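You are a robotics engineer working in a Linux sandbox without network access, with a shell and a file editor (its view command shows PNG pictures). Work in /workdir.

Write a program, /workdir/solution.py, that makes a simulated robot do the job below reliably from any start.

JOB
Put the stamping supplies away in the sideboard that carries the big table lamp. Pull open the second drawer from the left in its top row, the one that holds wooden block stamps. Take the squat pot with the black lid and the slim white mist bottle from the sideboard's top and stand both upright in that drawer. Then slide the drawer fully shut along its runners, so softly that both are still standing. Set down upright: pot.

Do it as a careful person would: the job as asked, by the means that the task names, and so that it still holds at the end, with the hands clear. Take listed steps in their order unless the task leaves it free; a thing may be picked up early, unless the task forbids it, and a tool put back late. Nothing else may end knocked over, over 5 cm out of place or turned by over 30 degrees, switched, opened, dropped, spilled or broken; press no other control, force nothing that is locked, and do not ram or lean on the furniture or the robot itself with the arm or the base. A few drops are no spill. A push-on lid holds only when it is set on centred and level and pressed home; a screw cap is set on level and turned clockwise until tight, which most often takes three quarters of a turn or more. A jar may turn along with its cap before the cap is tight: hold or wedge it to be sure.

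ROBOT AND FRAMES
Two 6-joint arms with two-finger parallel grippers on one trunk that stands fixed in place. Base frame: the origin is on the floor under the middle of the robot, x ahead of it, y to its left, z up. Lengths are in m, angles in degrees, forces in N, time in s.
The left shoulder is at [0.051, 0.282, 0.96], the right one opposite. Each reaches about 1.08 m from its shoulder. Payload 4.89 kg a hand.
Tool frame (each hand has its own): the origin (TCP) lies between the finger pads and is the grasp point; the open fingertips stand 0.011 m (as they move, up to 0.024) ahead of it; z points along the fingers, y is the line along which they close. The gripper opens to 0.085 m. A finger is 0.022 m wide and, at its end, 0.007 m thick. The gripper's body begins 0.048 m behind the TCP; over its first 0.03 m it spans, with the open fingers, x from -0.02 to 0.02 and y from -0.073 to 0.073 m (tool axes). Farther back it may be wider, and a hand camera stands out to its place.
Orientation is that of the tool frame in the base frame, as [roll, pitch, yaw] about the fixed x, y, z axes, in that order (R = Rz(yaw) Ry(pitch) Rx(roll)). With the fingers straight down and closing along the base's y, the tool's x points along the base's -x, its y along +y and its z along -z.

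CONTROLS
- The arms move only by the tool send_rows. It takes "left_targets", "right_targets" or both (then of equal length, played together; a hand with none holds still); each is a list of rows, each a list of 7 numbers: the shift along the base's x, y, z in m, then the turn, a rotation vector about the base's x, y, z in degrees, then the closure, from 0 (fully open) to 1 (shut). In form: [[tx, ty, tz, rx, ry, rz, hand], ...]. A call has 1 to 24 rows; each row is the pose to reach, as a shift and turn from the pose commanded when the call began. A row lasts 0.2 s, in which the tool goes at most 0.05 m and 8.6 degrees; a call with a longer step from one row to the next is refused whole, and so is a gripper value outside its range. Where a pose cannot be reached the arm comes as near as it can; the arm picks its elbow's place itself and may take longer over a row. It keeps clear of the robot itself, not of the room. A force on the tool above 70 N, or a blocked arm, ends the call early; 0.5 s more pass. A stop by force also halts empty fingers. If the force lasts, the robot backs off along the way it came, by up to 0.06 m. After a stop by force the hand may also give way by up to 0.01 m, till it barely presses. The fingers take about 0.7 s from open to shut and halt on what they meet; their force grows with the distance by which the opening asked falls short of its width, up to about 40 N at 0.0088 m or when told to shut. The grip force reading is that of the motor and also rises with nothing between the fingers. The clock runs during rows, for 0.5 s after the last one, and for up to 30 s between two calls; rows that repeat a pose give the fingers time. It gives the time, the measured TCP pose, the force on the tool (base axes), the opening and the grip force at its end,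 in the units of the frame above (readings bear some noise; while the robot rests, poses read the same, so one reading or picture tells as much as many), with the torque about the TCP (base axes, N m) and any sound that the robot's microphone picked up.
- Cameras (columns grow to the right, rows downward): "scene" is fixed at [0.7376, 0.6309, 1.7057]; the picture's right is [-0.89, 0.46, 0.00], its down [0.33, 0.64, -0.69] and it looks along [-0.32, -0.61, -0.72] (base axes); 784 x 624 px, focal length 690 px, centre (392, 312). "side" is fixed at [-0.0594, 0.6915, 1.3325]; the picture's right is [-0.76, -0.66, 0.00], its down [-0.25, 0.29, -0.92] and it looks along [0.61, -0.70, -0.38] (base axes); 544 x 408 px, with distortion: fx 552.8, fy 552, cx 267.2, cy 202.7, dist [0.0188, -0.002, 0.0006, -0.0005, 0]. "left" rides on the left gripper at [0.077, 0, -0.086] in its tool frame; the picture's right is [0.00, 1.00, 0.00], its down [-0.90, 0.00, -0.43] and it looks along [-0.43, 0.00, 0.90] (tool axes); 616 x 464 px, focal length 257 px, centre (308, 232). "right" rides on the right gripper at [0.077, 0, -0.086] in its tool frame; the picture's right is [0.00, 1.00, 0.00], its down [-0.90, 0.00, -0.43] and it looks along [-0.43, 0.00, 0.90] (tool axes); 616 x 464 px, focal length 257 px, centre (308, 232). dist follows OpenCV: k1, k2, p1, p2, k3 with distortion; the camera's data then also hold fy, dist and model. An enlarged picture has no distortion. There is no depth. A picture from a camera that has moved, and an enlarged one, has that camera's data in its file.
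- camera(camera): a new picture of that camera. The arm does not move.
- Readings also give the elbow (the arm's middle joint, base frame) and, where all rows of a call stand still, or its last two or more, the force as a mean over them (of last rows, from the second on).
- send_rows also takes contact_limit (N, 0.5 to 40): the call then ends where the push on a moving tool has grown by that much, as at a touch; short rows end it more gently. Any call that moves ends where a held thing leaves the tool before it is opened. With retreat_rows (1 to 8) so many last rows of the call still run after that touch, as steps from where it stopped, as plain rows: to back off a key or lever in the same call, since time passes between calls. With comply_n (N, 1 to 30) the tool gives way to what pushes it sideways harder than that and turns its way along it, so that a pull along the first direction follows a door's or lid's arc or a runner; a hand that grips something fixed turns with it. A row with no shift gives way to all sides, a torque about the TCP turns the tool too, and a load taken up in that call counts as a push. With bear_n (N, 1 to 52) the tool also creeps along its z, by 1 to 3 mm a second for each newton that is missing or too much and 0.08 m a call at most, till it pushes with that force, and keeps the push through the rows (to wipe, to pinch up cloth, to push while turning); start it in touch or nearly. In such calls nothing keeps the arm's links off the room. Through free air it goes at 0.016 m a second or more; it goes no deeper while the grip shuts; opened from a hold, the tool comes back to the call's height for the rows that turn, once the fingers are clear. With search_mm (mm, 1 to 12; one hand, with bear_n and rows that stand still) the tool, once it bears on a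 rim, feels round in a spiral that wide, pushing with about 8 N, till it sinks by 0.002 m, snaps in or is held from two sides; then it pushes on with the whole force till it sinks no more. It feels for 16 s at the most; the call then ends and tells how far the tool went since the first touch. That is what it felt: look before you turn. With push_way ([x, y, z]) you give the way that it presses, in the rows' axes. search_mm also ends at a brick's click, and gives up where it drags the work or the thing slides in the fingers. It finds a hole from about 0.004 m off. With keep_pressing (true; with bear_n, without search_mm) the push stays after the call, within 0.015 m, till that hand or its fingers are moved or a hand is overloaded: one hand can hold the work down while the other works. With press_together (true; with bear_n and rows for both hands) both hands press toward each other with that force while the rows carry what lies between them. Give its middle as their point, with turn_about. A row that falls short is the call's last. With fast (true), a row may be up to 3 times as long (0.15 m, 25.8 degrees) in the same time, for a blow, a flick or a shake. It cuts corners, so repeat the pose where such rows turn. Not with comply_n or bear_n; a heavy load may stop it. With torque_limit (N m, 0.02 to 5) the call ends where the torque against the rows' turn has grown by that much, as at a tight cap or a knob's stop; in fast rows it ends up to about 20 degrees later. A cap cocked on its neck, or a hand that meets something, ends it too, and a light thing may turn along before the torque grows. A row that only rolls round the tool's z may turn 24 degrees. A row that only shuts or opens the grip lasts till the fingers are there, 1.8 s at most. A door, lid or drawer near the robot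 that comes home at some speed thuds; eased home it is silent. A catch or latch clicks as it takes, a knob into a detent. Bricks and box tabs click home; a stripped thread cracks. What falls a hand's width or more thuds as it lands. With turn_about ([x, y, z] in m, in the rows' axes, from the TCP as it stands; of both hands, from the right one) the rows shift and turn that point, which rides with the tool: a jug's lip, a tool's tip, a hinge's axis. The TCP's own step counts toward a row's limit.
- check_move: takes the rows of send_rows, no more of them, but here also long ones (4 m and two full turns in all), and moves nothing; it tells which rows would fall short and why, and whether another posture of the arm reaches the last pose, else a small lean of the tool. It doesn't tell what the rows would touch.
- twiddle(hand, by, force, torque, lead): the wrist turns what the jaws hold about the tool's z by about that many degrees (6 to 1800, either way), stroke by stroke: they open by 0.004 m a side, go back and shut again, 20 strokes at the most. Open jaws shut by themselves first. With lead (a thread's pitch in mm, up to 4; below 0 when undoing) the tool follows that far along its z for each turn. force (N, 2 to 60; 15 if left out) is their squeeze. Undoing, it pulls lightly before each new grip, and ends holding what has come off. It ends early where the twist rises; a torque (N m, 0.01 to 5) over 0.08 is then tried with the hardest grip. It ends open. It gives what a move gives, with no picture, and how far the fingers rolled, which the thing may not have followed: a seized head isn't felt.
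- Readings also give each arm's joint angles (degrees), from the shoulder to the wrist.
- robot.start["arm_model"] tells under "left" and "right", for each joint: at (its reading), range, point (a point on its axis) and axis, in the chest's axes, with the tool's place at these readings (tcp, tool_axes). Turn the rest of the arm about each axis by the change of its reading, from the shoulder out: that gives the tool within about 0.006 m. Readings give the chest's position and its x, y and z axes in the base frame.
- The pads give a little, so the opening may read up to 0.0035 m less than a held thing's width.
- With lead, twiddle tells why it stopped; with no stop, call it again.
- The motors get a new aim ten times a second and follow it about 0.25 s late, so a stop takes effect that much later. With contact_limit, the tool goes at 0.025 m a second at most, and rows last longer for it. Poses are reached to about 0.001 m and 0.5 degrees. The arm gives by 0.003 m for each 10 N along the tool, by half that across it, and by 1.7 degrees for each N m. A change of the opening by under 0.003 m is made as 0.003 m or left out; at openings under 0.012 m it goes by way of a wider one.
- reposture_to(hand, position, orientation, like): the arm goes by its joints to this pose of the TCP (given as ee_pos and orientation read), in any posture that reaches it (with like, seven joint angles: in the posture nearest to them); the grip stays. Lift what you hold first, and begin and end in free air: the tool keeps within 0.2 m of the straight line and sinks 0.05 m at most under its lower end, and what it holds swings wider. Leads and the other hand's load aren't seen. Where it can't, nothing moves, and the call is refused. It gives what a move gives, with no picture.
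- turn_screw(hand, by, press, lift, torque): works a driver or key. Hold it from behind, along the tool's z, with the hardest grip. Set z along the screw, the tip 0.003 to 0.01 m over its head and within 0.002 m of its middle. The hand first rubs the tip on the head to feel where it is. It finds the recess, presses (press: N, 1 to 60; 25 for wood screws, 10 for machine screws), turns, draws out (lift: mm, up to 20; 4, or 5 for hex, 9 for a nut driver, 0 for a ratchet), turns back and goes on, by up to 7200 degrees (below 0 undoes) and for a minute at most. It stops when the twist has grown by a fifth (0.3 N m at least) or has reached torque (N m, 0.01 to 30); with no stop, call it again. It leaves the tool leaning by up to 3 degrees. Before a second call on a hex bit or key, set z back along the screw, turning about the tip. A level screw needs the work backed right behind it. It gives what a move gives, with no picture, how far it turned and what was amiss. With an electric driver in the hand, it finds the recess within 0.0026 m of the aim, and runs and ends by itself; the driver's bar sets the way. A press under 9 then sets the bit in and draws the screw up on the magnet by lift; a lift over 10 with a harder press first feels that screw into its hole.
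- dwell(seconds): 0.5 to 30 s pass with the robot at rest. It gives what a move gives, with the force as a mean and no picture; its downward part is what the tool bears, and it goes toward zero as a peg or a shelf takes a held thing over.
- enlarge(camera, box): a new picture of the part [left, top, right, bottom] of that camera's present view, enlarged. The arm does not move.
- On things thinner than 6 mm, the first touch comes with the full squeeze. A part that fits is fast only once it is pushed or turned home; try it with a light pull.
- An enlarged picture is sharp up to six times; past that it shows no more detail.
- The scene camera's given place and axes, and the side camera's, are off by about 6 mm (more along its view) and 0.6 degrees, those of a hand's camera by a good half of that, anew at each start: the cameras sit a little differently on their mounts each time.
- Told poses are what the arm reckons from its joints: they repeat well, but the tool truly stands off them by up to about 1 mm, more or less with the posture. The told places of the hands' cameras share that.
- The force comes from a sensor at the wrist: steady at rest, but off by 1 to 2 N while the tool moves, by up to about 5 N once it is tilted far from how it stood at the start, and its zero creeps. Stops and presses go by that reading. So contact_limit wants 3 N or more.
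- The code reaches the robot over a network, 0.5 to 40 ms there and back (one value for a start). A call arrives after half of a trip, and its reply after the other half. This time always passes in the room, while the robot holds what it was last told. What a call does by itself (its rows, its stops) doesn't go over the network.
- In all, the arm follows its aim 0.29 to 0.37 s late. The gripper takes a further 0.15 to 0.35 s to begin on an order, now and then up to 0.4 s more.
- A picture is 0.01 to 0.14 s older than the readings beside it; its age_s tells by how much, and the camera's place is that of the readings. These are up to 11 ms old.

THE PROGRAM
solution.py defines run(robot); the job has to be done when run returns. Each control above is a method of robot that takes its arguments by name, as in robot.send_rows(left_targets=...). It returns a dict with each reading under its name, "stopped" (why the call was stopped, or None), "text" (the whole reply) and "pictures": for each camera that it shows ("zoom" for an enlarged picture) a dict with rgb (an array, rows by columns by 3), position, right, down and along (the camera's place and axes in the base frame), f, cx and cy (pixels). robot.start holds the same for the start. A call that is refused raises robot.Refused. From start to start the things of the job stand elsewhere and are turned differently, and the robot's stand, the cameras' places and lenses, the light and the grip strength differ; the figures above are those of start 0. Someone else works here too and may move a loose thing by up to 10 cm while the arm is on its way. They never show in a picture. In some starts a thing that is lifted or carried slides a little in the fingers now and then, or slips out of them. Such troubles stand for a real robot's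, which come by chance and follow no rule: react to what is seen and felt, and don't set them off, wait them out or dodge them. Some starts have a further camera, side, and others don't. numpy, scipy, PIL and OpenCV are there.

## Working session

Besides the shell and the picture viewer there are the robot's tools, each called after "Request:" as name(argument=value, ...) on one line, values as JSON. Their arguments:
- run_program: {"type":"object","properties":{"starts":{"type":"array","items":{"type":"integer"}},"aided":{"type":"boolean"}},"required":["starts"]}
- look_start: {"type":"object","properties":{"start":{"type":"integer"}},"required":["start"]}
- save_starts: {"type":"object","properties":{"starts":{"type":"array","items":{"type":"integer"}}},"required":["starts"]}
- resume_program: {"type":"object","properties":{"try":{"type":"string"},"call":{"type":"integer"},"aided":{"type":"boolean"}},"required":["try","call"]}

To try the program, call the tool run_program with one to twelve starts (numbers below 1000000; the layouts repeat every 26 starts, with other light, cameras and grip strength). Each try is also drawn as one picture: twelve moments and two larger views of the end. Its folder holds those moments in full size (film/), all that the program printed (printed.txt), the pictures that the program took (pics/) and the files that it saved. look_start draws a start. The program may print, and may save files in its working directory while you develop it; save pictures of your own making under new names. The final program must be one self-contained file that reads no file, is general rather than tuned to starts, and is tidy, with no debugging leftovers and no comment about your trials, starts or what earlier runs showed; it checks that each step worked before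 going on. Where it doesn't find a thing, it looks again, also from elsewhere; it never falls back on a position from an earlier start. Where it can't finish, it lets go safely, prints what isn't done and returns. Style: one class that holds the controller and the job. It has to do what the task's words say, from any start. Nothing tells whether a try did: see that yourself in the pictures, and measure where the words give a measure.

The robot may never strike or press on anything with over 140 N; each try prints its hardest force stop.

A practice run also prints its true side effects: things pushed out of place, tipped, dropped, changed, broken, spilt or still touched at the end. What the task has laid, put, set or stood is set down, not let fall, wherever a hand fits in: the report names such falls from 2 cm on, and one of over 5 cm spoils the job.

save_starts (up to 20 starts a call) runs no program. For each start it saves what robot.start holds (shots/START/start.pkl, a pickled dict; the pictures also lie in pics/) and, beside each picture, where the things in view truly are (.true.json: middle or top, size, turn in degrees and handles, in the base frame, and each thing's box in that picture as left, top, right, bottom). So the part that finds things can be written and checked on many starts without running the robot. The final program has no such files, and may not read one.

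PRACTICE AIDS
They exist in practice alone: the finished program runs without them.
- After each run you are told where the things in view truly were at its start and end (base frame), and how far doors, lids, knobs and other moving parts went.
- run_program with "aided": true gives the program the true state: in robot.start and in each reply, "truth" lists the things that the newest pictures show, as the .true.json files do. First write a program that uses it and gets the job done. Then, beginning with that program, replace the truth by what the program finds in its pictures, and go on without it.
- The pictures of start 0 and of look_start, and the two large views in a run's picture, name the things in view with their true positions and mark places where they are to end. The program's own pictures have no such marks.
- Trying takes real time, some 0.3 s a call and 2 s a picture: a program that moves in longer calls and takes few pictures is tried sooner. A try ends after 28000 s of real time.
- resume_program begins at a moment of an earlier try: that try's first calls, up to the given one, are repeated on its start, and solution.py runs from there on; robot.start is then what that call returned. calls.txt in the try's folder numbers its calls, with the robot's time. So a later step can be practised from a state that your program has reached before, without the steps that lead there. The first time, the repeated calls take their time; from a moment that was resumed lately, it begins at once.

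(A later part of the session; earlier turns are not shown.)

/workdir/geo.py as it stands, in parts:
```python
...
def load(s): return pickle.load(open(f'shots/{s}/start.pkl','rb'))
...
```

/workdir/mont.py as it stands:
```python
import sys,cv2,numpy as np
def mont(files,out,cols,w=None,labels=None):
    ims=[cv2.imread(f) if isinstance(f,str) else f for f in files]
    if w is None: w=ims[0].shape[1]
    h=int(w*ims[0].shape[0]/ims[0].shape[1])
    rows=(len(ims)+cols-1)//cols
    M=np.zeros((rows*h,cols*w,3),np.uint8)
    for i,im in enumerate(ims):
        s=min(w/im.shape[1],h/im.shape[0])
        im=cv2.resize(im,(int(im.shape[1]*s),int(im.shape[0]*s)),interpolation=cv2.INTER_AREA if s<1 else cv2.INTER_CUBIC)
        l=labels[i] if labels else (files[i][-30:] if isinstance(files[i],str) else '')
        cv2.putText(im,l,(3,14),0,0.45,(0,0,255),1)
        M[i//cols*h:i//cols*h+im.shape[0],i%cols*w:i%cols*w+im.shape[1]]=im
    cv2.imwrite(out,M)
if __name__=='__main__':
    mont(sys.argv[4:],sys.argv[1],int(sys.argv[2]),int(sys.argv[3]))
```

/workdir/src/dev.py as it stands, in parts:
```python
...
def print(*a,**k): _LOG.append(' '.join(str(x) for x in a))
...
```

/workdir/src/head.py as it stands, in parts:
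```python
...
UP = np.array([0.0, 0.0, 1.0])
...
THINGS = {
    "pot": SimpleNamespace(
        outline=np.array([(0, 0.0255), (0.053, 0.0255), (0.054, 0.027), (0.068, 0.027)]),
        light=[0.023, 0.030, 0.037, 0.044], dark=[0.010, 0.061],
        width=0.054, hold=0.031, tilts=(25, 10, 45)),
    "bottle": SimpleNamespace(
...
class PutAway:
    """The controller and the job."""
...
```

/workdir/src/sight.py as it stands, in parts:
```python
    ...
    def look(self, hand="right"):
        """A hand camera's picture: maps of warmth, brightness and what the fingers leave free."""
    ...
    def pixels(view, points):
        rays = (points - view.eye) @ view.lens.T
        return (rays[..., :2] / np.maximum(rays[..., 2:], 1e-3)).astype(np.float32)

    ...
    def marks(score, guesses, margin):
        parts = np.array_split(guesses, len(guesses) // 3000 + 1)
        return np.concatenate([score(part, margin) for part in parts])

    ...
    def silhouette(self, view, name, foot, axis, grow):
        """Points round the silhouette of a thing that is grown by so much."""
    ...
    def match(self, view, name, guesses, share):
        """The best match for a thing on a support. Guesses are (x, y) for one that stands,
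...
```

View /workdir/runs/009_start1/film.png

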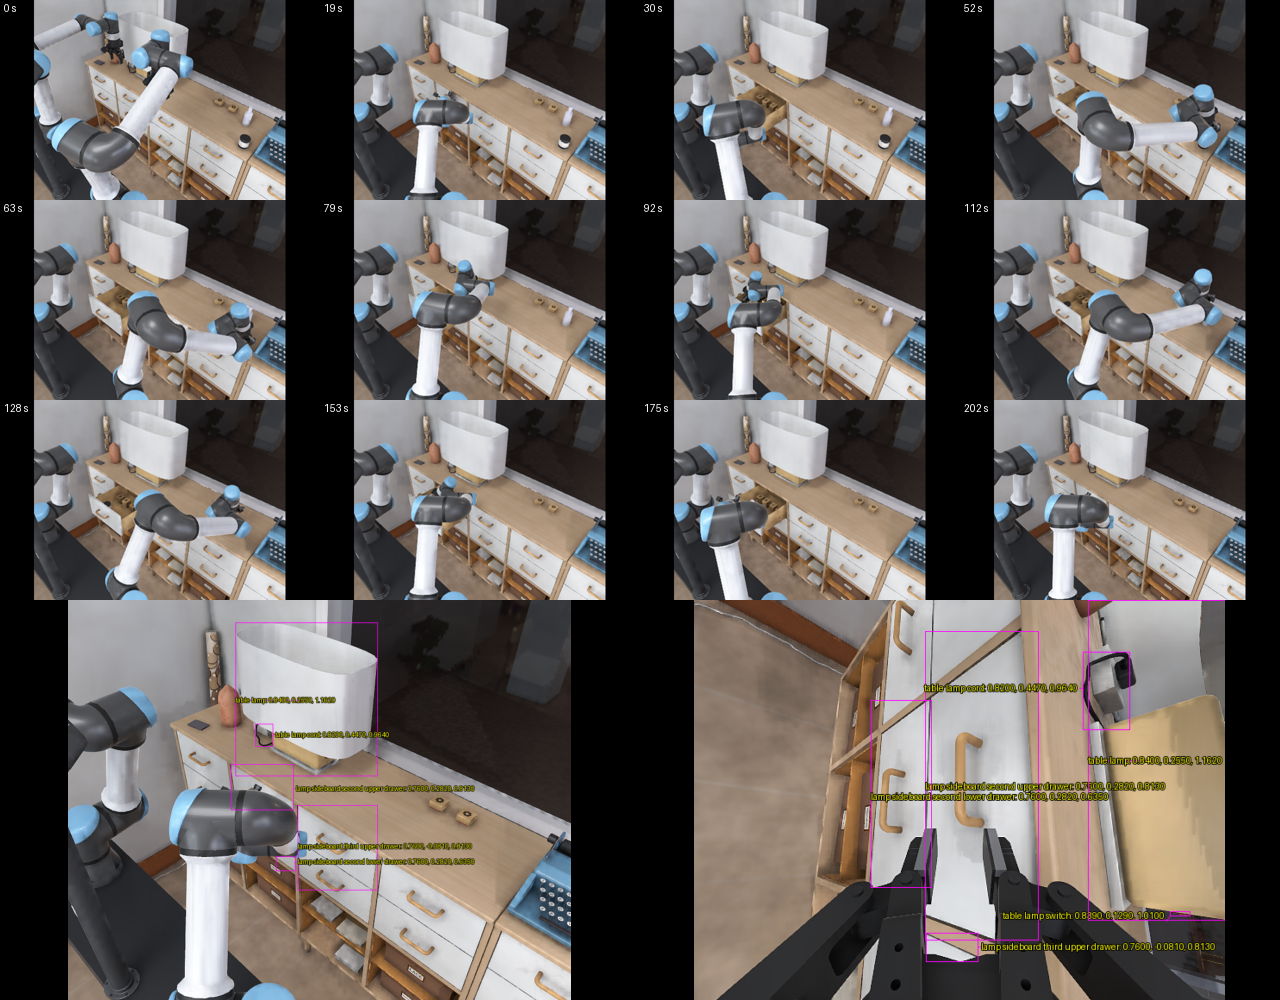

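Request:
run_program(starts=[2,3,4,5,9,10,14,23], aided=true)

```text
start 2: the program ran to its end; ended at 199 s after 127 calls; force stops 0; side effects: none; picture: runs/010_start2/film.png
truly, at the start (base frame, m): lamp sideboard second upper drawer middle [0.71, 0.282, 0.813], slid to 0.0 (shut 0.0, open 0.26); primer pot middle [0.756, -0.489, 0.984], turned -59.0 degrees; ink mist bottle middle [0.625, -0.555, 1.017], turned -135.0 degrees; table lamp middle [0.79, 0.255, 1.162], turned -90.0 degrees
truly, at the end (base frame, m): lamp sideboard second upper drawer middle [0.71, 0.282, 0.813], slid to 0.0 (shut 0.0, open 0.26); primer pot middle [0.684, 0.382, 0.797], turned 46.0 degrees; ink mist bottle middle [0.685, 0.307, 0.83], turned -45.0 degrees; table lamp switch middle [0.789, 0.13, 1.01], turned to -12.0 degrees (shut -12.0, open 12.0); table lamp middle [0.79, 0.255, 1.162], turned -90.0 degrees; lamp sideboard third upper drawer middle [0.71, -0.08, 0.813], slid to 0.0 (shut 0.0, open 0.26); table lamp cord middle [0.77, 0.448, 0.964]; lamp sideboard second lower drawer middle [0.71, 0.282, 0.635], slid to 0.0 (shut 0.0, open 0.26)
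truly, parts that move: lamp sideboard second upper drawer slides from 0 (shut) to 260 (open) mm: 0 at the start, 0 to 240.7 on the way, 0 at the end; lamp sideboard second lower drawer slides from 0 (shut) to 260 (open) mm: 0 at the start, 0 to 0 on the way, 0 at the end; lamp sideboard third upper drawer slides from 0 (shut) to 260 (open) mm: 0 at the start, 0 to 0 on the way, 0 at the end; lamp sideboard first upper drawer slides from 0 (shut) to 260 (open) mm: 0 at the start, 0 to 0 on the way, 0 at the end; table lamp switch turns from -12 (shut) to 12 (open) degrees: -12 at the start, -12 to -12 on the way, -12 at the end; digit 1 key slides from 0 (shut) to 9 (open) mm: -0 at the start, -0 to -0 on the way, -0 at the end; letter q key slides from 0 (shut) to 9 (open) mm: -0 at the start, -0 to -0 on the way, -0 at the end; digit 2 key slides from 0 (shut) to 9 (open) mm: -0 at the start, -0 to -0 on the way, -0 at the end
The pot and the bottle stand in the drawer, and it is shut.

start 3: the program ran to its end; ended at 184 s after 123 calls; force stops 0; side effects: none; picture: runs/010_start3/film.png
truly, at the start (base frame, m): lamp sideboard second upper drawer middle [0.66, 0.282, 0.813], slid to 0.0 (shut 0.0, open 0.26); primer pot middle [0.588, -0.439, 0.984], turned -39.0 degrees; ink mist bottle middle [0.704, -0.368, 1.017], turned -59.0 degrees; table lamp middle [0.74, 0.255, 1.162], turned -90.0 degrees; table lamp cord middle [0.72, 0.447, 0.964]; table lamp switch middle [0.739, 0.129, 1.01], turned to -12.0 degrees (shut -12.0, open 12.0); lamp sideboard third upper drawer middle [0.66, -0.081, 0.813], slid to 0.0 (shut 0.0, open 0.26)
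truly, at the end (base frame, m): lamp sideboard second upper drawer middle [0.66, 0.282, 0.813], slid to 0.0 (shut 0.0, open 0.26); primer pot middle [0.63, 0.382, 0.797], turned 66.0 degrees; ink mist bottle middle [0.64, 0.305, 0.83], turned 32.0 degrees; table lamp switch middle [0.739, 0.129, 1.01], turned to -12.0 degrees (shut -12.0, open 12.0); table lamp middle [0.74, 0.255, 1.162], turned -90.0 degrees; lamp sideboard third upper drawer middle [0.66, -0.081, 0.813], slid to 0.0 (shut 0.0, open 0.26); table lamp cord middle [0.72, 0.447, 0.964]; lamp sideboard second lower drawer middle [0.66, 0.282, 0.635], slid to 0.0 (shut 0.0, open 0.26)
truly, parts that move: lamp sideboard second upper drawer slides from 0 (shut) to 260 (open) mm: 0 at the start, 0 to 240 on the way, 0 at the end; table lamp switch turns from -12 (shut) to 12 (open) degrees: -12 at the start, -12 to -12 on the way, -12 at the end; lamp sideboard third upper drawer slides from 0 (shut) to 260 (open) mm: 0 at the start, 0 to 0 on the way, 0 at the end; lamp sideboard second lower drawer slides from 0 (shut) to 260 (open) mm: 0 at the start, 0 to 0 on the way, 0 at the end; lamp sideboard first upper drawer slides from 0 (shut) to 260 (open) mm: 0 at the start, 0 to 0 on the way, 0 at the end; digit 1 key slides from 0 (shut) to 9 (open) mm: -0 at the start, -0 to -0 on the way, -0 at the end; letter q key slides from 0 (shut) to 9 (open) mm: -0 at the start, -0 to -0 on the way, -0 at the end; letter a key slides from 0 (shut) to 9 (open) mm: -0 at the start, -0 to -0 on the way, -0 at the end
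The pot and the bottle stand in the drawer, and it is shut.

start 4: the program ran to its end; ended at 204 s after 137 calls; force stops 0; side effects: none; picture: runs/010_start4/film.png
truly, at the start (base frame, m): lamp sideboard second upper drawer middle [0.66, 0.282, 0.813], slid to 0.0 (shut 0.0, open 0.26); primer pot middle [0.634, -0.462, 0.984], turned -95.0 degrees; ink mist bottle middle [0.707, -0.274, 1.017], turned -76.0 degrees; table lamp middle [0.74, 0.255, 1.162], turned -90.0 degrees; table lamp cord middle [0.72, 0.448, 0.964]; table lamp plug middle [0.78, 0.5, 0.985], turned -90.0 degrees; clay ornament middle [0.71, 0.65, 1.036], turned -90.0 degrees; table lamp switch middle [0.739, 0.13, 1.01], turned to -12.0 degrees (shut -12.0, open 12.0); flower block stamp middle [0.777, -0.18, 0.964], turned -90.0 degrees; slate paperweight middle [0.6, 0.73, 0.954], turned -80.0 degrees; flower block stamp middle [0.777, -0.28, 0.964], turned -90.0 degrees; lamp sideboard third upper drawer middle [0.66, -0.08, 0.813], slid to 0.0 (shut 0.0, open 0.26)
truly, at the end (base frame, m): lamp sideboard second upper drawer middle [0.66, 0.282, 0.813], slid to 0.0 (shut 0.0, open 0.26); primer pot middle [0.627, 0.381, 0.797], turned -18.0 degrees; ink mist bottle middle [0.637, 0.302, 0.83], turned -15.0 degrees; table lamp switch middle [0.739, 0.13, 1.01], turned to -12.0 degrees (shut -12.0, open 12.0); table lamp middle [0.74, 0.255, 1.162], turned -90.0 degrees; lamp sideboard third upper drawer middle [0.66, -0.08, 0.813], slid to 0.0 (shut 0.0, open 0.26); table lamp cord middle [0.72, 0.448, 0.964]; lamp sideboard second lower drawer middle [0.66, 0.282, 0.635], slid to 0.0 (shut 0.0, open 0.26)
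truly, parts that move: lamp sideboard second upper drawer slides from 0 (shut) to 260 (open) mm: 0 at the start, 0 to 239.7 on the way, 0 at the end; table lamp switch turns from -12 (shut) to 12 (open) degrees: -12 at the start, -12 to -12 on the way, -12 at the end; lamp sideboard third upper drawer slides from 0 (shut) to 260 (open) mm: 0 at the start, 0 to 0 on the way, 0 at the end; lamp sideboard second lower drawer slides from 0 (shut) to 260 (open) mm: 0 at the start, 0 to 0 on the way, 0 at the end; lamp sideboard first upper drawer slides from 0 (shut) to 260 (open) mm: 0 at the start, 0 to 0 on the way, 0 at the end; digit 1 key slides from 0 (shut) to 9 (open) mm: -0 at the start, -0 to -0 on the way, -0 at the end; letter q key slides from 0 (shut) to 9 (open) mm: -0 at the start, -0 to -0 on the way, -0 at the end; digit 2 key slides from 0 (shut) to 9 (open) mm: -0 at the start, -0 to -0 on the way, -0 at the end
The pot and the bottle stand in the drawer, and it is shut.

start 5: the program ran to its end; ended at 195 s after 126 calls; force stops 0; side effects: none; picture: runs/010_start5/film.png
truly, at the start (base frame, m): lamp sideboard second upper drawer middle [0.76, 0.282, 0.813], slid to 0.0 (shut 0.0, open 0.26); primer pot middle [0.792, -0.205, 0.984], turned 86.0 degrees; ink mist bottle middle [0.924, -0.493, 1.017], turned 141.0 degrees; table lamp middle [0.84, 0.255, 1.162], turned -90.0 degrees; table lamp cord middle [0.82, 0.447, 0.964]; table lamp switch middle [0.839, 0.129, 1.01], turned to -12.0 degrees (shut -12.0, open 12.0); table lamp plug middle [0.88, 0.5, 0.985], turned -90.0 degrees
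truly, at the end (base frame, m): lamp sideboard second upper drawer middle [0.76, 0.282, 0.813], slid to 0.0 (shut 0.0, open 0.26); primer pot middle [0.739, 0.385, 0.797], turned 177.0 degrees; ink mist bottle middle [0.74, 0.302, 0.83], turned -129.0 degrees; table lamp switch middle [0.839, 0.129, 1.01], turned to -12.0 degrees (shut -12.0, open 12.0); table lamp middle [0.84, 0.255, 1.162], turned -90.0 degrees; lamp sideboard third upper drawer middle [0.76, -0.081, 0.813], slid to 0.0 (shut 0.0, open 0.26); table lamp cord middle [0.82, 0.447, 0.964]; lamp sideboard second lower drawer middle [0.76, 0.282, 0.635], slid to 0.0 (shut 0.0, open 0.26)
truly, parts that move: lamp sideboard second upper drawer slides from 0 (shut) to 260 (open) mm: 0 at the start, 0 to 240.5 on the way, 0 at the end; table lamp switch turns from -12 (shut) to 12 (open) degrees: -12 at the start, -12 to -12 on the way, -12 at the end; lamp sideboard second lower drawer slides from 0 (shut) to 260 (open) mm: 0 at the start, 0 to 0 on the way, 0 at the end; lamp sideboard third upper drawer slides from 0 (shut) to 260 (open) mm: 0 at the start, 0 to 0 on the way, 0 at the end; lamp sideboard first upper drawer slides from 0 (shut) to 260 (open) mm: 0 at the start, 0 to 0 on the way, 0 at the end; lamp sideboard fourth upper drawer slides from 0 (shut) to 260 (open) mm: 0 at the start, 0 to 0 on the way, 0 at the end; lamp sideboard third lower drawer slides from 0 (shut) to 260 (open) mm: 0 at the start, 0 to 0 on the way, 0 at the end; lamp sideboard fourth lower drawer slides from 0 (shut) to 260 (open) mm: 0 at the start, 0 to 0 on the way, 0 at the end
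The pot and the bottle stand in the drawer, and it is shut.

start 9: the program ran to its end; ended at 196 s after 128 calls; force stops 0; side effects: none; picture: runs/010_start9/film.png
truly, at the start (base frame, m): lamp sideboard second upper drawer middle [0.71, 0.282, 0.813], slid to 0.0 (shut 0.0, open 0.26); primer pot middle [0.638, -0.47, 0.984], turned -142.0 degrees; ink mist bottle middle [0.746, -0.082, 1.017], turned -82.0 degrees; table lamp middle [0.79, 0.255, 1.162], turned -90.0 degrees; table lamp cord middle [0.77, 0.447, 0.964]; table lamp plug middle [0.83, 0.5, 0.985], turned -90.0 degrees; table lamp switch middle [0.789, 0.129, 1.01], turned to -12.0 degrees (shut -12.0, open 12.0); clay ornament middle [0.76, 0.65, 1.036], turned -90.0 degrees; slate paperweight middle [0.65, 0.73, 0.954], turned -80.0 degrees
truly, at the end (base frame, m): lamp sideboard second upper drawer middle [0.71, 0.282, 0.813], slid to 0.0 (shut 0.0, open 0.26); primer pot middle [0.678, 0.303, 0.797], turned -38.0 degrees; ink mist bottle middle [0.68, 0.375, 0.83], turned 14.0 degrees; table lamp switch middle [0.789, 0.129, 1.01], turned to -12.0 degrees (shut -12.0, open 12.0); table lamp middle [0.79, 0.255, 1.162], turned -90.0 degrees; lamp sideboard third upper drawer middle [0.71, -0.081, 0.813], slid to 0.0 (shut 0.0, open 0.26); table lamp cord middle [0.77, 0.447, 0.964]; lamp sideboard second lower drawer middle [0.71, 0.282, 0.635], slid to 0.0 (shut 0.0, open 0.26)
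truly, parts that move: lamp sideboard second upper drawer slides from 0 (shut) to 260 (open) mm: 0 at the start, 0 to 239 on the way, 0 at the end; table lamp switch turns from -12 (shut) to 12 (open) degrees: -12 at the start, -12 to -12 on the way, -12 at the end; lamp sideboard second lower drawer slides from 0 (shut) to 260 (open) mm: 0 at the start, 0 to 0 on the way, 0 at the end; lamp sideboard third upper drawer slides from 0 (shut) to 260 (open) mm: 0 at the start, 0 to 0 on the way, 0 at the end; lamp sideboard first upper drawer slides from 0 (shut) to 260 (open) mm: 0 at the start, 0 to 0 on the way, 0 at the end; digit 1 key slides from 0 (shut) to 9 (open) mm: -0 at the start, -0 to -0 on the way, -0 at the end; letter q key slides from 0 (shut) to 9 (open) mm: -0 at the start, -0 to -0 on the way, -0 at the end; letter a key slides from 0 (shut) to 9 (open) mm: -0 at the start, -0 to -0 on the way, -0 at the end
The pot and the bottle stand in the drawer, and it is shut.

start 10: the program ran to its end; ended at 186 s after 127 calls; force stops 0; side effects: none; picture: runs/010_start10/film.png
truly, at the start (base frame, m): lamp sideboard second upper drawer middle [0.71, 0.332, 0.813], slid to 0.0 (shut 0.0, open 0.26); primer pot middle [0.799, -0.245, 0.984], turned 158.0 degrees; ink mist bottle middle [0.724, -0.124, 1.017], turned -94.0 degrees; table lamp middle [0.79, 0.305, 1.162], turned -90.0 degrees; table lamp switch middle [0.789, 0.179, 1.01], turned to -12.0 degrees (shut -12.0, open 12.0); table lamp cord middle [0.77, 0.497, 0.964]
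truly, at the end (base frame, m): lamp sideboard second upper drawer middle [0.71, 0.332, 0.813], slid to 0.0 (shut 0.0, open 0.26); primer pot middle [0.679, 0.43, 0.797], turned -97.0 degrees; ink mist bottle middle [0.687, 0.357, 0.83], turned -5.0 degrees; table lamp switch middle [0.789, 0.179, 1.01], turned to -12.0 degrees (shut -12.0, open 12.0); table lamp middle [0.79, 0.305, 1.162], turned -90.0 degrees; lamp sideboard third upper drawer middle [0.71, -0.031, 0.813], slid to 0.0 (shut 0.0, open 0.26); table lamp cord middle [0.77, 0.497, 0.964]; lamp sideboard second lower drawer middle [0.71, 0.332, 0.635], slid to 0.0 (shut 0.0, open 0.26)
truly, parts that move: lamp sideboard second upper drawer slides from 0 (shut) to 260 (open) mm: 0 at the start, 0 to 240.3 on the way, 0 at the end; table lamp switch turns from -12 (shut) to 12 (open) degrees: -12 at the start, -12 to -12 on the way, -12 at the end; lamp sideboard second lower drawer slides from 0 (shut) to 260 (open) mm: 0 at the start, 0 to 0 on the way, 0 at the end; lamp sideboard third upper drawer slides from 0 (shut) to 260 (open) mm: 0 at the start, 0 to 0 on the way, 0 at the end; lamp sideboard first upper drawer slides from 0 (shut) to 260 (open) mm: 0 at the start, 0 to 0 on the way, 0 at the end; lamp sideboard fourth upper drawer slides from 0 (shut) to 260 (open) mm: 0 at the start, 0 to 0 on the way, 0 at the end; digit 1 key slides from 0 (shut) to 9 (open) mm: -0 at the start, -0 to -0 on the way, -0 at the end; letter q key slides from 0 (shut) to 9 (open) mm: -0 at the start, -0 to -0 on the way, -0 at the end
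The pot and the bottle stand in the drawer, and it is shut.

start 14: the program ran to its end; ended at 193 s after 127 calls; force stops 0; side effects: none; picture: runs/010_start14/film.png
truly, at the start (base frame, m): lamp sideboard second upper drawer middle [0.76, 0.282, 0.813], slid to 0.0 (shut 0.0, open 0.26); primer pot middle [0.688, -0.383, 0.984], turned 4.0 degrees; ink mist bottle middle [0.942, -0.551, 1.017], turned 59.0 degrees; table lamp middle [0.84, 0.255, 1.162], turned -90.0 degrees
truly, at the end (base frame, m): lamp sideboard second upper drawer middle [0.76, 0.282, 0.813], slid to 0.0 (shut 0.0, open 0.26); primer pot middle [0.74, 0.381, 0.797], turned 98.0 degrees; ink mist bottle middle [0.743, 0.297, 0.83], turned -174.0 degrees; table lamp switch middle [0.839, 0.129, 1.01], turned to -12.0 degrees (shut -12.0, open 12.0); table lamp middle [0.84, 0.255, 1.162], turned -90.0 degrees; lamp sideboard third upper drawer middle [0.76, -0.081, 0.813], slid to 0.0 (shut 0.0, open 0.26); table lamp cord middle [0.82, 0.447, 0.964]; lamp sideboard second lower drawer middle [0.76, 0.282, 0.635], slid to 0.0 (shut 0.0, open 0.26)
truly, parts that move: lamp sideboard second upper drawer slides from 0 (shut) to 260 (open) mm: 0 at the start, 0 to 239.1 on the way, 0 at the end; lamp sideboard second lower drawer slides from 0 (shut) to 260 (open) mm: 0 at the start, 0 to 0 on the way, 0 at the end; lamp sideboard third upper drawer slides from 0 (shut) to 260 (open) mm: 0 at the start, 0 to 0 on the way, 0 at the end; lamp sideboard first upper drawer slides from 0 (shut) to 260 (open) mm: 0 at the start, 0 to 0 on the way, 0 at the end; table lamp switch turns from -12 (shut) to 12 (open) degrees: -12 at the start, -12 to -12 on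 the way, -12 at the end; digit 1 key slides from 0 (shut) to 9 (open) mm: -0 at the start, -0 to -0 on the way, -0 at the end; letter q key slides from 0 (shut) to 9 (open) mm: -0 at the start, -0 to -0 on the way, -0 at the end; lamp sideboard fourth upper drawer slides from 0 (shut) to 260 (open) mm: 0 at the start, 0 to 0 on the way, 0 at the end
The pot and the bottle stand in the drawer, and it is shut.

start 23: the program ran to its end; ended at 229 s after 161 calls; force stops 0; side effects: none; picture: runs/010_start23/film.png
truly, at the start (base frame, m): lamp sideboard second upper drawer middle [0.76, 0.282, 0.813], slid to 0.0 (shut 0.0, open 0.26); primer pot middle [0.708, -0.304, 0.984], turned -56.0 degrees; ink mist bottle middle [0.801, -0.296, 1.017], turned 146.0 degrees; table lamp middle [0.84, 0.255, 1.162], turned -90.0 degrees; table lamp cord middle [0.82, 0.448, 0.964]; clay ornament middle [0.81, 0.65, 1.036], turned -90.0 degrees; table lamp plug middle [0.88, 0.5, 0.985], turned -90.0 degrees; table lamp switch middle [0.839, 0.13, 1.01], turned to -12.0 degrees (shut -12.0, open 12.0)
truly, at the end (base frame, m): lamp sideboard second upper drawer middle [0.76, 0.282, 0.813], slid to 0.0 (shut 0.0, open 0.26); primer pot middle [0.728, 0.371, 0.797], turned 38.0 degrees; ink mist bottle middle [0.739, 0.305, 0.83], turned -121.0 degrees; table lamp switch middle [0.839, 0.13, 1.01], turned to -12.0 degrees (shut -12.0, open 12.0); table lamp middle [0.84, 0.255, 1.162], turned -90.0 degrees; lamp sideboard third upper drawer middle [0.76, -0.08, 0.813], slid to 0.0 (shut 0.0, open 0.26); table lamp cord middle [0.82, 0.448, 0.964]; lamp sideboard second lower drawer middle [0.76, 0.282, 0.635], slid to 0.0 (shut 0.0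, open 0.26)
truly, parts that move: lamp sideboard second upper drawer slides from 0 (shut) to 260 (open) mm: 0 at the start, 0 to 239.7 on the way, 0 at the end; table lamp switch turns from -12 (shut) to 12 (open) degrees: -12 at the start, -12 to -12 on the way, -12 at the end; lamp sideboard second lower drawer slides from 0 (shut) to 260 (open) mm: 0 at the start, 0 to 0 on the way, 0 at the end; lamp sideboard third upper drawer slides from 0 (shut) to 260 (open) mm: 0 at the start, 0 to 0 on the way, 0 at the end; lamp sideboard first upper drawer slides from 0 (shut) to 260 (open) mm: 0 at the start, 0 to 0 on the way, 0 at the end; lamp sideboard fourth upper drawer slides from 0 (shut) to 260 (open) mm: 0 at the start, 0 to 0 on the way, 0 at the end; digit 1 key slides from 0 (shut) to 9 (open) mm: -0 at the start, -0 to -0 on the way, -0 at the end; letter q key slides from 0 (shut) to 9 (open) mm: -0 at the start, -0 to -0 on the way, -0 at the end
The pot and the bottle stand in the drawer, and it is shut.
```

```bash
cd /workdir && cat > chk.py <<'EOF'
# digest of dev logs: anything unusual
import sys,re,glob,numpy as np
for pat in sys.argv[1:]:
  for d in sorted(glob.glob(f'/workdir/runs/{pat}*'),key=lambda s:(s.split('_')[0],int(s.split('start')[-1]))):
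    L=open(d+'/log.txt').read().split('\n');print(d.split('/')[-1],end=': ')
    prev=None;out=[];marks=[];errs=[]
    for l in L:
        s=l.strip()
        if re.search('leant|thud|Trace|Error|refused|Not done|blocked|left the tool|fall short|click',s): out.append(re.sub(r' q \[[^]]*\]','',s)[:230])
        elif re.match(r'\d+ (pick|carry|lower|set_down|take_handle|travel|gauge_drawer|calibrate) False',s) or re.match(r'\d+ (track|plan_\w+|see_handle) None',s): out.append(s[:110])
        if re.match(r'\d+ pick True',s): prev=None
        m=re.match(r'(\d+) see_hold (\w+) len (\S+) tilt (\S+) true \[(.*?)\] (\S+) err \[(.*?)\]',s)
        if m and 'nan' not in m[5]:
            t=np.array(m[5].split(),float);e=np.array(m[7].split(),float)
            if prev is None: prev=t
            if np.linalg.norm(t-prev)>3 or np.linalg.norm(e)>8: out.append(s[:125])
            prev=t
        if re.match(r'\d+ (recognise|track)',s):
            for m in re.finditer(r'(pot|bottle) \[.*?\] up (\S+) mark (\S+) err \[(.*?)\]',s):
                e=np.linalg.norm(np.array(m[4].split(),float))
                if ' None' not in s: marks.append(float(m[3]));errs.append(e)
    st=[re.search(r'\[\[.*',l) for l in L if 'note_stamps' in l and '0.98]' in l]
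    print('minmark',min(marks,default=0),'maxerr',np.round(np.nanmax(errs+[0])),'stamps',st and st[-1][0],'shut',[l.split()[3] for l in L if 'gauge_drawer' in l])
    for o in out: print('     ',o)
EOF
python3 chk.py 009 010
```

```text
009_start0: minmark 0.85 maxerr 8.0 stamps [[0.33, -0.71, 0.98], [0.33, -0.61, 0.98]]  shut ['0.2390', '0.2387', '0.0002']
009_start1: minmark 0.71 maxerr 4.0 stamps [[0.33, -0.56, 0.98]]  shut ['0.2407', '0.2408', '0.0014']
010_start2: minmark 0.78 maxerr 9.0 stamps [[0.32, -0.57, 0.98], [0.32, -0.68, 0.98]]  shut ['0.2422', '0.2409', '0.0010']
010_start3: minmark 0.73 maxerr 2.0 stamps [[0.32, -0.76, 0.98]]  shut ['0.2390', '0.2393', '-0.0006']
010_start4: minmark 0.8 maxerr 5.0 stamps [[0.27, -0.46, 0.98]]  shut ['0.2410', '0.2394', '0.0005']
      37 track None pot [ 0.069 -0.771  0.95 ] up 1.0 mark 0.85 err [-1.  2.  0.] tilt 0;
      39 pick False
010_start5: minmark 0.65 maxerr 5.0 stamps [[0.32, -0.58, 0.98], [0.32, -0.67, 0.98]]  shut ['0.2401', '0.2402', '-0.0002']
010_start9: minmark 0.63 maxerr 10.0 stamps [[0.32, -0.36, 0.98], [0.32, -0.46, 0.98]]  shut ['0.2403', '0.2388', '0.0008']
      61 carry False
010_start10: minmark 0.76 maxerr 5.0 stamps [[0.32, -0.53, 0.98], [0.32, -0.42, 0.98]]  shut ['0.2408', '0.2397', '-0.0008']
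      # 21 check right hand would fall short: row 1, 2 (row 1: the arm would meet the other arm; short by 0.045 m and 0.0 degrees; another posture of the arm reaches the last pose)
      # 22 check right hand would fall short: row 1, 2 (row 1: the arm would meet the other arm; short by 0.045 m and 0.0 degrees; another posture of the arm reaches the last pose)
      # 23 check right hand would fall short: row 1 (row 1: the arm would meet the other arm; short by 0.045 m and 0.0 degrees; another posture of the arm reaches the last pose)
      # 24 check right hand would fall short: row 1 (row 1: the arm would meet the other arm; short by 0.045 m and 0.0 degrees; another posture of the arm reaches the last pose)
      # 109 check right hand would fall short: row 1, 2 (row 1: the arm would meet the other arm; short by 0.039 m and 24.0 degrees; another posture of the arm reaches the last pose)
      # 110 check right hand would fall short: row 2, 3 (row 2: the arm would meet the other arm; short by 0.039 m and 24.0 degrees; another posture of the arm reaches the last pose)
      # 111 check right hand would fall short: row 3, 4 (row 3: the arm would meet the other arm; short by 0.02 m and 6.0 degrees; another posture of the arm reaches the last pose)
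010_start14: minmark 0.57 maxerr 4.0 stamps [[0.32, -0.61, 0.98], [0.32, -0.71, 0.98]]  shut ['0.2398', '0.2407', '0.0002']
      95 see_hold True len 0.061 tilt 0 true [ 1. -1. 10.] 0 err [-0.  1.  9.] fit 0.64 [0.1087 0.2974]
      97 see_hold True len 0.061 tilt 1 true [ 1. -1. 10.] 0 err [-1.  0.  9.] fit 0.75 [0.062  0.7276]
      99 see_hold True len 0.094 tilt 8 true [12. -0. 21.] 3 err [ 3.  5. -8.] fit 0.80 [0.094  0.4901]
      99 carry False
      101 see_hold True len 0.094 tilt 0 true [12. -0. 21.] 6 err [-1.  4. -9.] fit 0.78 [0.1007 0.4575]
010_start23: minmark 0.71 maxerr 5.0 stamps [[0.32, -0.49, 0.98], [0.32, -0.6, 0.98]]  shut ['0.2403', '0.2402', '-0.0000']
      59 carry False
      91 see_hold True len 0.090 tilt 6 true [8. 0. 9.] 1 err [  8.   2. -17.] fit 0.65 [0.0901 0.5158]
      91 carry False
      93 see_hold True len 0.090 tilt 6 true [8. 1. 9.] 1 err [  8.   2. -17.] fit 0.66 [0.0868 0.5211]
      95 see_hold True len 0.090 tilt 0 true [7. 0. 9.] 7 err [  5.   1. -18.] fit 0.69 [0.0873 0.5299]
```

```bash
cd /workdir && f(){ awk -v a=$2 -v b=$3 '{n=($1=="#")?$2:$1} n>=a&&n<=b' runs/$1/log.txt | sed -E 's/ q \[[^]]*\]//' | cut -c1-190; echo; }; f 010_start9 54 66; f 010_start14 80 112; f 010_start23 55 64; f 010_start23 84 110
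```

```text
# 54 t 77.9 r 10 [ 0.0623 -0.1015  1.0086] F [2.1, -1.2, -1.8] w 0.0536 
   55 see_hold True len 0.031 tilt 0 true [ 3. -0.  5.] 0 err [4. 2. 1.] fit 0.91 [0.031  0.5972] 
  55 carry True 
   55 plan_landing [-0.1103  0.1     0.763 ] 105 
# 56 t 80.4 r 8 [ 0.0047 -0.0358  1.0078] F [2.2, -0.3, -1.3] w 0.0536 
    57 see_hold True len 0.031 tilt 0 true [ 3. -0.  5.] 2 err [2. 3. 2.] fit 0.96 [0.0343 0.5837] 
# 58 t 82.8 r 8 [-0.0524  0.0309  1.0095] F [1.4, 0.2, -1.1] w 0.0532 
    59 see_hold True len 0.031 tilt 0 true [ 3. -0.  5.] 2 err [1. 4. 1.] fit 0.94 [0.0353 0.6253] 
# 60 t 85.2 r 8 [-0.1092  0.0966  1.0085] F [0.9, 0.3, -0.6] w 0.0536 
    61 see_hold True len 0.034 tilt 8 true [ 3. -1.  5.] 2 err [-2.  4. -2.] fit 0.82 [0.0345 0.5816] 
   61 carry False 
   61 plan_landing [-0.1203  0.025   0.763 ] 112 
# 62 t 87.5 r 7 [-0.1186  0.0212  1.0081] F [0.5, 1.7, -0.8] w 0.0536 
    63 see_hold True len 0.034 tilt 0 true [ 4. -0.  5.] 7 err [-2.  4. -1.] fit 0.81 [0.0344 0.5819] 
   63 carry True 
# 64 t 90.8 r 12 [-0.1185  0.0205  0.8543] F [0.4, 1.0, -0.1] w 0.0528 
# 65 t 95.1 r 24 [-0.1187  0.0214  0.8049] F [0.7, 1.0, 1.6] w 0.0528 ["stopped in row 19 (right hand): the force on the tool changed by as much as was asked; the commanded pose now lies on 
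   65 lower True 
# 66 t 96.4 r 1 [-0.1187  0.0214  0.8049] F [0.4, 1.2, 1.2] w 0.0741 

# 80 t 114.5 r 5 [ 0.3285 -0.8327  1.0204] F [-1.3, 0.3, 0.5] w 0.0583 
# 81 t 116.5 r 1 [ 0.3288 -0.8327  1.0209] F [-1.0, 0.6, 2.8] w 0.0397 
  81 pick True 
  81 plan_route [[0.334, -0.834, 0.97, -14.641], [0.251, -0.753, 0.97, -37.457], [0.07, -0.34, 0.97, 10.0], [0.065, -0.1, 0.97, 20.0]] 
# 82 t 118.0 r 4 [ 0.3287 -0.8324  1.0402] F [-1.3, 0.9, -1.1] w 0.0397 
   83 see_hold True len 0.064 tilt 0 true [-1. -0.  5.] 0 err [1. 0. 0.] fit 0.70 [0.0621 0.6194] 
# 84 t 120.8 r 10 [ 0.2477 -0.7505  1.0408] F [-1.4, 0.2, -1.0] w 0.0397 
   85 see_hold True len 0.064 tilt 0 true [-1. -0.  5.] 0 err [ 1. -1.  1.] fit 0.72 [0.0617 0.6142] 
# 86 t 123.5 r 10 [ 0.2023 -0.6482  1.0396] F [-1.4, 0.1, -0.8] w 0.0397 
   87 see_hold True len 0.061 tilt 0 true [-1. -0.  5.] 0 err [ 1. -0.  4.] fit 0.77 [0.061  0.6189] 
# 88 t 126.3 r 10 [ 0.156  -0.5456  1.041 ] F [-1.4, 0.2, -0.8] w 0.0397 
   89 see_hold True len 0.061 tilt 1 true [-1. -0.  4.] 0 err [1. 0. 3.] fit 0.74 [0.062  0.6239] 
# 90 t 128.8 r 9 [ 0.1112 -0.443   1.0405] F [-1.1, 0.2, 0.1] w 0.0397 
   91 see_hold True len 0.061 tilt 1 true [-1.  0.  5.] 0 err [ 1. -0.  4.] fit 0.86 [0.0618 0.6192] 
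# 92 t 131.4 r 9 [ 0.0647 -0.3408  1.0399] F [-0.7, -0.2, -0.5] w 0.0392 
   93 see_hold True len 0.061 tilt 1 true [-1. -1.  6.] 1 err [-0.  1.  4.] fit 0.88 [0.0621 0.6276] 
# 94 t 134.1 r 10 [ 0.0634 -0.2215  1.0408] F [-0.9, 0.1, -0.5] w 0.0392 
   95 see_hold True len 0.061 tilt 0 true [ 1. -1. 10.] 0 err [-0.  1.  9.] fit 0.64 [0.1087 0.2974] 
# 96 t 136.9 r 10 [ 0.0603 -0.1011  1.0407] F [-0.9, 0.4, -0.1] w 0.0392 
   97 see_hold True len 0.061 tilt 1 true [ 1. -1. 10.] 0 err [-1.  0.  9.] fit 0.75 [0.062  0.7276] 
  97 carry True 
   97 plan_landing [-0.1098  0.025   0.763 ] 105 
# 98 t 139.9 r 11 [-0.0242 -0.0402  1.0403] F [0.6, 0.5, -0.1] w 0.0397 
    99 see_hold True len 0.094 tilt 8 true [12. -0. 21.] 3 err [ 3.  5. -8.] fit 0.80 [0.094  0.4901] 
   99 carry False 
   99 plan_landing [-0.1098  0.025   0.763 ] 105 
# 100 t 142.9 r 11 [-0.1091  0.0211  1.0405] F [1.0, 0.5, -0.5] w 0.0397 
    101 see_hold True len 0.094 tilt 0 true [12. -0. 21.] 6 err [-1.  4. -9.] fit 0.78 [0.1007 0.4575] 
   101 carry True 
# 102 t 145.7 r 10 [-0.1085  0.0217  0.9145] F [0.9, 0.4, 0.1] w 0.0397 
# 103 t 150.6 r 24 [-0.1083  0.0217  0.8561] F [0.7, 0.5, 1.8] w 0.0397 ["stopped in row 22 (right hand): the force on the tool changed by as much as was asked; the commanded pose now lies o
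   103 lower True 
# 104 t 151.8 r 1 [-0.1083  0.0217  0.8561] F [0.6, 0.2, 1.5] w 0.0616 
# 105 t 153.3 r 4 [-0.106   0.0126  0.8737] F [0.5, 0.6, 0.1] w 0.0616 
# 106 t 155.1 r 6 [-0.1059  0.0124  0.9532] F [0.4, 0.5, -0.1] w 0.0616 
  106 set_down True 
# 107 t 156.3 r 1 [-0.1059  0.0124  0.9532] F [0.7, 0.5, 0.0] w 0.0853 
# 109 t 159.4 r 12 [-0.0901 -0.0505  1.1002] F [-0.4, 0.6, -0.2] w 0.0853 
  110 recognise bottle [-0.106  0.019  0.763] up 1.0 mark 0.92 err [0. 4. 1.] tilt 0; pot [-0.111  0.103  0.763] up 1.0 mark 0.94 err [-2.  4.  0.] tilt 0; 
  110 note_stamps [[0.02, 0.04, 0.82], [0.02, 0.11, 0.82], [0.02, -0.11, 0.82]] 
 110 stow_things True 
# 111 t 161.5 r 1 [-0.0901 -0.0505  1.1001] F [-0.5, 0.1, -0.1] w 0.0281 

    55 see_hold True len 0.031 tilt 0 true [1. 0. 5.] 0 err [2. 2. 1.] fit 0.95 [0.0301 0.7363] 
# 56 t 76.7 r 8 [-0.052   0.031   1.0079] F [0.0, -1.2, -2.3] w 0.0519 
    57 see_hold True len 0.031 tilt 0 true [ 1. -0.  5.] 0 err [0. 2. 1.] fit 0.82 [0.03   0.8039] 
# 58 t 79.0 r 8 [-0.11    0.0966  1.0081] F [0.0, -2.1, -1.9] w 0.0519 
    59 see_hold True len 0.035 tilt 11 true [1. 0. 5.] 0 err [-0.  2. -3.] fit 0.77 [0.035  0.6245] 
   59 carry False 
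   59 plan_landing [-0.1203  0.085   0.763 ] 112 
# 60 t 80.8 r 5 [-0.1181  0.0806  1.0087] F [0.3, -1.3, -2.5] w 0.0519 
    61 see_hold True len 0.035 tilt 0 true [0. 0. 5.] 11 err [-0.  2. -3.] fit 0.72 [0.0272 0.358 ] 
   61 carry True 
# 62 t 83.9 r 12 [-0.1185  0.0814  0.8539] F [0.7, -2.0, -1.9] w 0.0519 
# 63 t 88.3 r 24 [-0.1183  0.0815  0.8061] F [0.7, -1.5, -0.2] w 0.0519 ["stopped in row 19 (right hand): the force on the tool changed by as much as was asked; the commanded pose now lies o
   63 lower True 
# 64 t 89.7 r 1 [-0.1183  0.0815  0.8061] F [0.6, -1.6, -0.4] w 0.0739 

# 84 t 117.0 r 8 [ 0.1491 -0.4993  1.0403] F [-1.3, 0.1, -1.9] w 0.04 
   85 see_hold True len 0.064 tilt 0 true [3. 0. 5.] 0 err [4. 1. 2.] fit 0.65 [0.079  0.5104] 
# 86 t 119.3 r 8 [ 0.1076 -0.4196  1.041 ] F [-0.6, -1.4, -1.8] w 0.04 
   87 see_hold True len 0.064 tilt 0 true [4. 1. 5.] 0 err [5. 0. 3.] fit 0.66 [0.0842 0.4655] 
# 88 t 121.7 r 8 [ 0.0652 -0.3405  1.0402] F [-0.8, -0.2, -1.5] w 0.04 
   89 see_hold True len 0.064 tilt 0 true [3. 1. 5.] 0 err [4. 0. 3.] fit 0.67 [0.0791 0.501 ] 
# 90 t 124.4 r 10 [ 0.0634 -0.2211  1.0409] F [-0.6, -1.3, -2.6] w 0.04 
   91 see_hold True len 0.090 tilt 6 true [8. 0. 9.] 1 err [  8.   2. -17.] fit 0.65 [0.0901 0.5158] 
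  91 carry False 
   91 plan_landing [ 0.0679 -0.2199  0.95  ] 15 
# 92 t 125.9 r 4 [ 0.0635 -0.2213  1.0648] F [0.1, -0.4, -2.3] w 0.04 
    93 see_hold True len 0.090 tilt 6 true [8. 1. 9.] 1 err [  8.   2. -17.] fit 0.66 [0.0868 0.5211] 
# 94 t 127.5 r 4 [ 0.064  -0.2215  1.0652] F [-0.1, 0.2, -1.6] w 0.04 
    95 see_hold True len 0.090 tilt 0 true [7. 0. 9.] 7 err [  5.   1. -18.] fit 0.69 [0.0873 0.5299] 
   95 carry True 
# 96 t 130.9 r 13 [ 0.0643 -0.221   1.0308] F [-0.7, -0.1, 0.2] w 0.04 ["stopped in row 13 (right hand): the force on the tool changed by as much as was asked; the commanded pose now lies on
   96 lower True 
# 97 t 132.2 r 1 [ 0.0642 -0.221   1.0308] F [-0.8, -0.1, -0.6] w 0.0623 
# 98 t 133.6 r 4 [ 0.0541 -0.2242  1.0483] F [-0.5, 0.0, -0.5] w 0.0623 
# 99 t 135.4 r 6 [ 0.055  -0.2229  1.1398] F [-0.9, -0.1, -0.6] w 0.0623 
  99 set_down True 
# 100 t 136.6 r 1 [ 0.055  -0.2229  1.1398] F [-1.4, -0.2, -0.6] w 0.0853 
# 102 t 139.9 r 13 [ 0.0298 -0.6004  1.2997] F [-0.3, -0.3, -1.4] w 0.0853 
  103 recognise pot [-0.121  0.091  0.763] up 1.0 mark 0.92 err [-0.  2.  0.] tilt 0; 
  103 note_stamps [[0.32, -0.49, 0.98], [0.32, -0.6, 0.98]] 
# 105 t 144.2 r 17 [-0.0901 -0.0498  1.1004] F [-0.2, -0.4, -0.7] w 0.0853 
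  106 recognise pot [-0.121  0.091  0.763] up 1.0 mark 0.92 err [-0.  2.  0.] tilt 0; 
  106 note_stamps [[0.02, 0.04, 0.82], [0.02, -0.11, 0.82], [0.02, 0.11, 0.82]] 
# 108 t 149.2 r 21 [ 0.0297 -0.7805  1.2405] F [-0.2, -0.1, -0.3] w 0.0853 
  109 recognise pot [-0.121  0.091  0.763] up 1.0 mark 0.92 err [-0.  2.  0.] tilt 0; 
  109 note_stamps [[0.32, -0.49, 0.98], [0.32, -0.6, 0.98]] 
```

```bash
cd /workdir && cat > off.py <<'EOF'
# offline harness: replays logged pictures into the class
import re,os,glob,time,pickle,copy,numpy as np,cv2
from mont import mont
from scipy.spatial.transform import Rotation as R
np.set_printoptions(precision=4,suppress=True,linewidth=200)
G={}
exec(''.join(open('/workdir/src/'+f+'.py').read() for f in os.environ.get('PARTS','head motion sight plan job').split()),G)
globals().update({k:v for k,v in G.items() if k[0]!='_'})
class Fake:
    def __init__(s,start): s.start=start
    def camera(s,camera): return {'pictures':{camera:s.pic}}
def runs(*pats): return [d.split('/')[-1] for p in pats for d in sorted(glob.glob(f'/workdir/runs/{p}*'),key=lambda s:(s.split('_')[0],int(s.split('start')[-1])))]
def frames(run,where=None):
    L=pickle.load(open(f'/workdir/runs/{run}/log.pkl','rb'))
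    for e in L[1:]:
        if where and not set(where)&set(e['where']): continue
        for h,p in e['pics'].items():
            if h=='zoom': continue
            p['rgb']=cv2.imdecode(p['rgb'],1)
            j=PutAway(Fake({}));j.__dict__.update(e['job']);j.state=e['state'];j.robot.pic=p
            e['bgr']=p['rgb'][:,:,::-1].copy()
            yield e,h,j
NAMES={'pot':'primer pot','bottle':'ink mist bottle'}
def centre(e,j,n):
    t=e['T'].get(NAMES[n]);return (j.axes.T@(np.array(t['centre'])-j.origin),t['tilt']) if t else (None,None)
def dots(j,v,im,P,c,s=1):
    for u in j.pixels(v,P).reshape(-1,2): cv2.circle(im,(int((u[0]+.5)*s),int((u[1]+.5)*s)),1,c,-1)
EOF
cat > h1.py <<'EOF'
from off import *
ims=[];lab=[]
for r,ns in (('010_start14',(83,91,95,99,101)),('010_start23',(59,85,89,91)),('009_start1',(44,87,101))):
    for e,h,j in frames(r,['see_hold']):
        if e['n'] not in ns: continue
        v=j.look();c,t=centre(e,j,j.held.name);im=e['bgr']
        H=THINGS[j.held.name].outline[-1,0]
        dots(j,v,im,j.silhouette(v,j.held.name,(c-UP*H/2)[None],UP[None],0),(0,0,255))
        ims.append(im[60:,150:466]);lab.append(f"{r[4:]} {e['n']} {t}")
mont(ims,'v/a.png',4,380,lab)
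EOF
python3 h1.py
```

```text
(no output)
```

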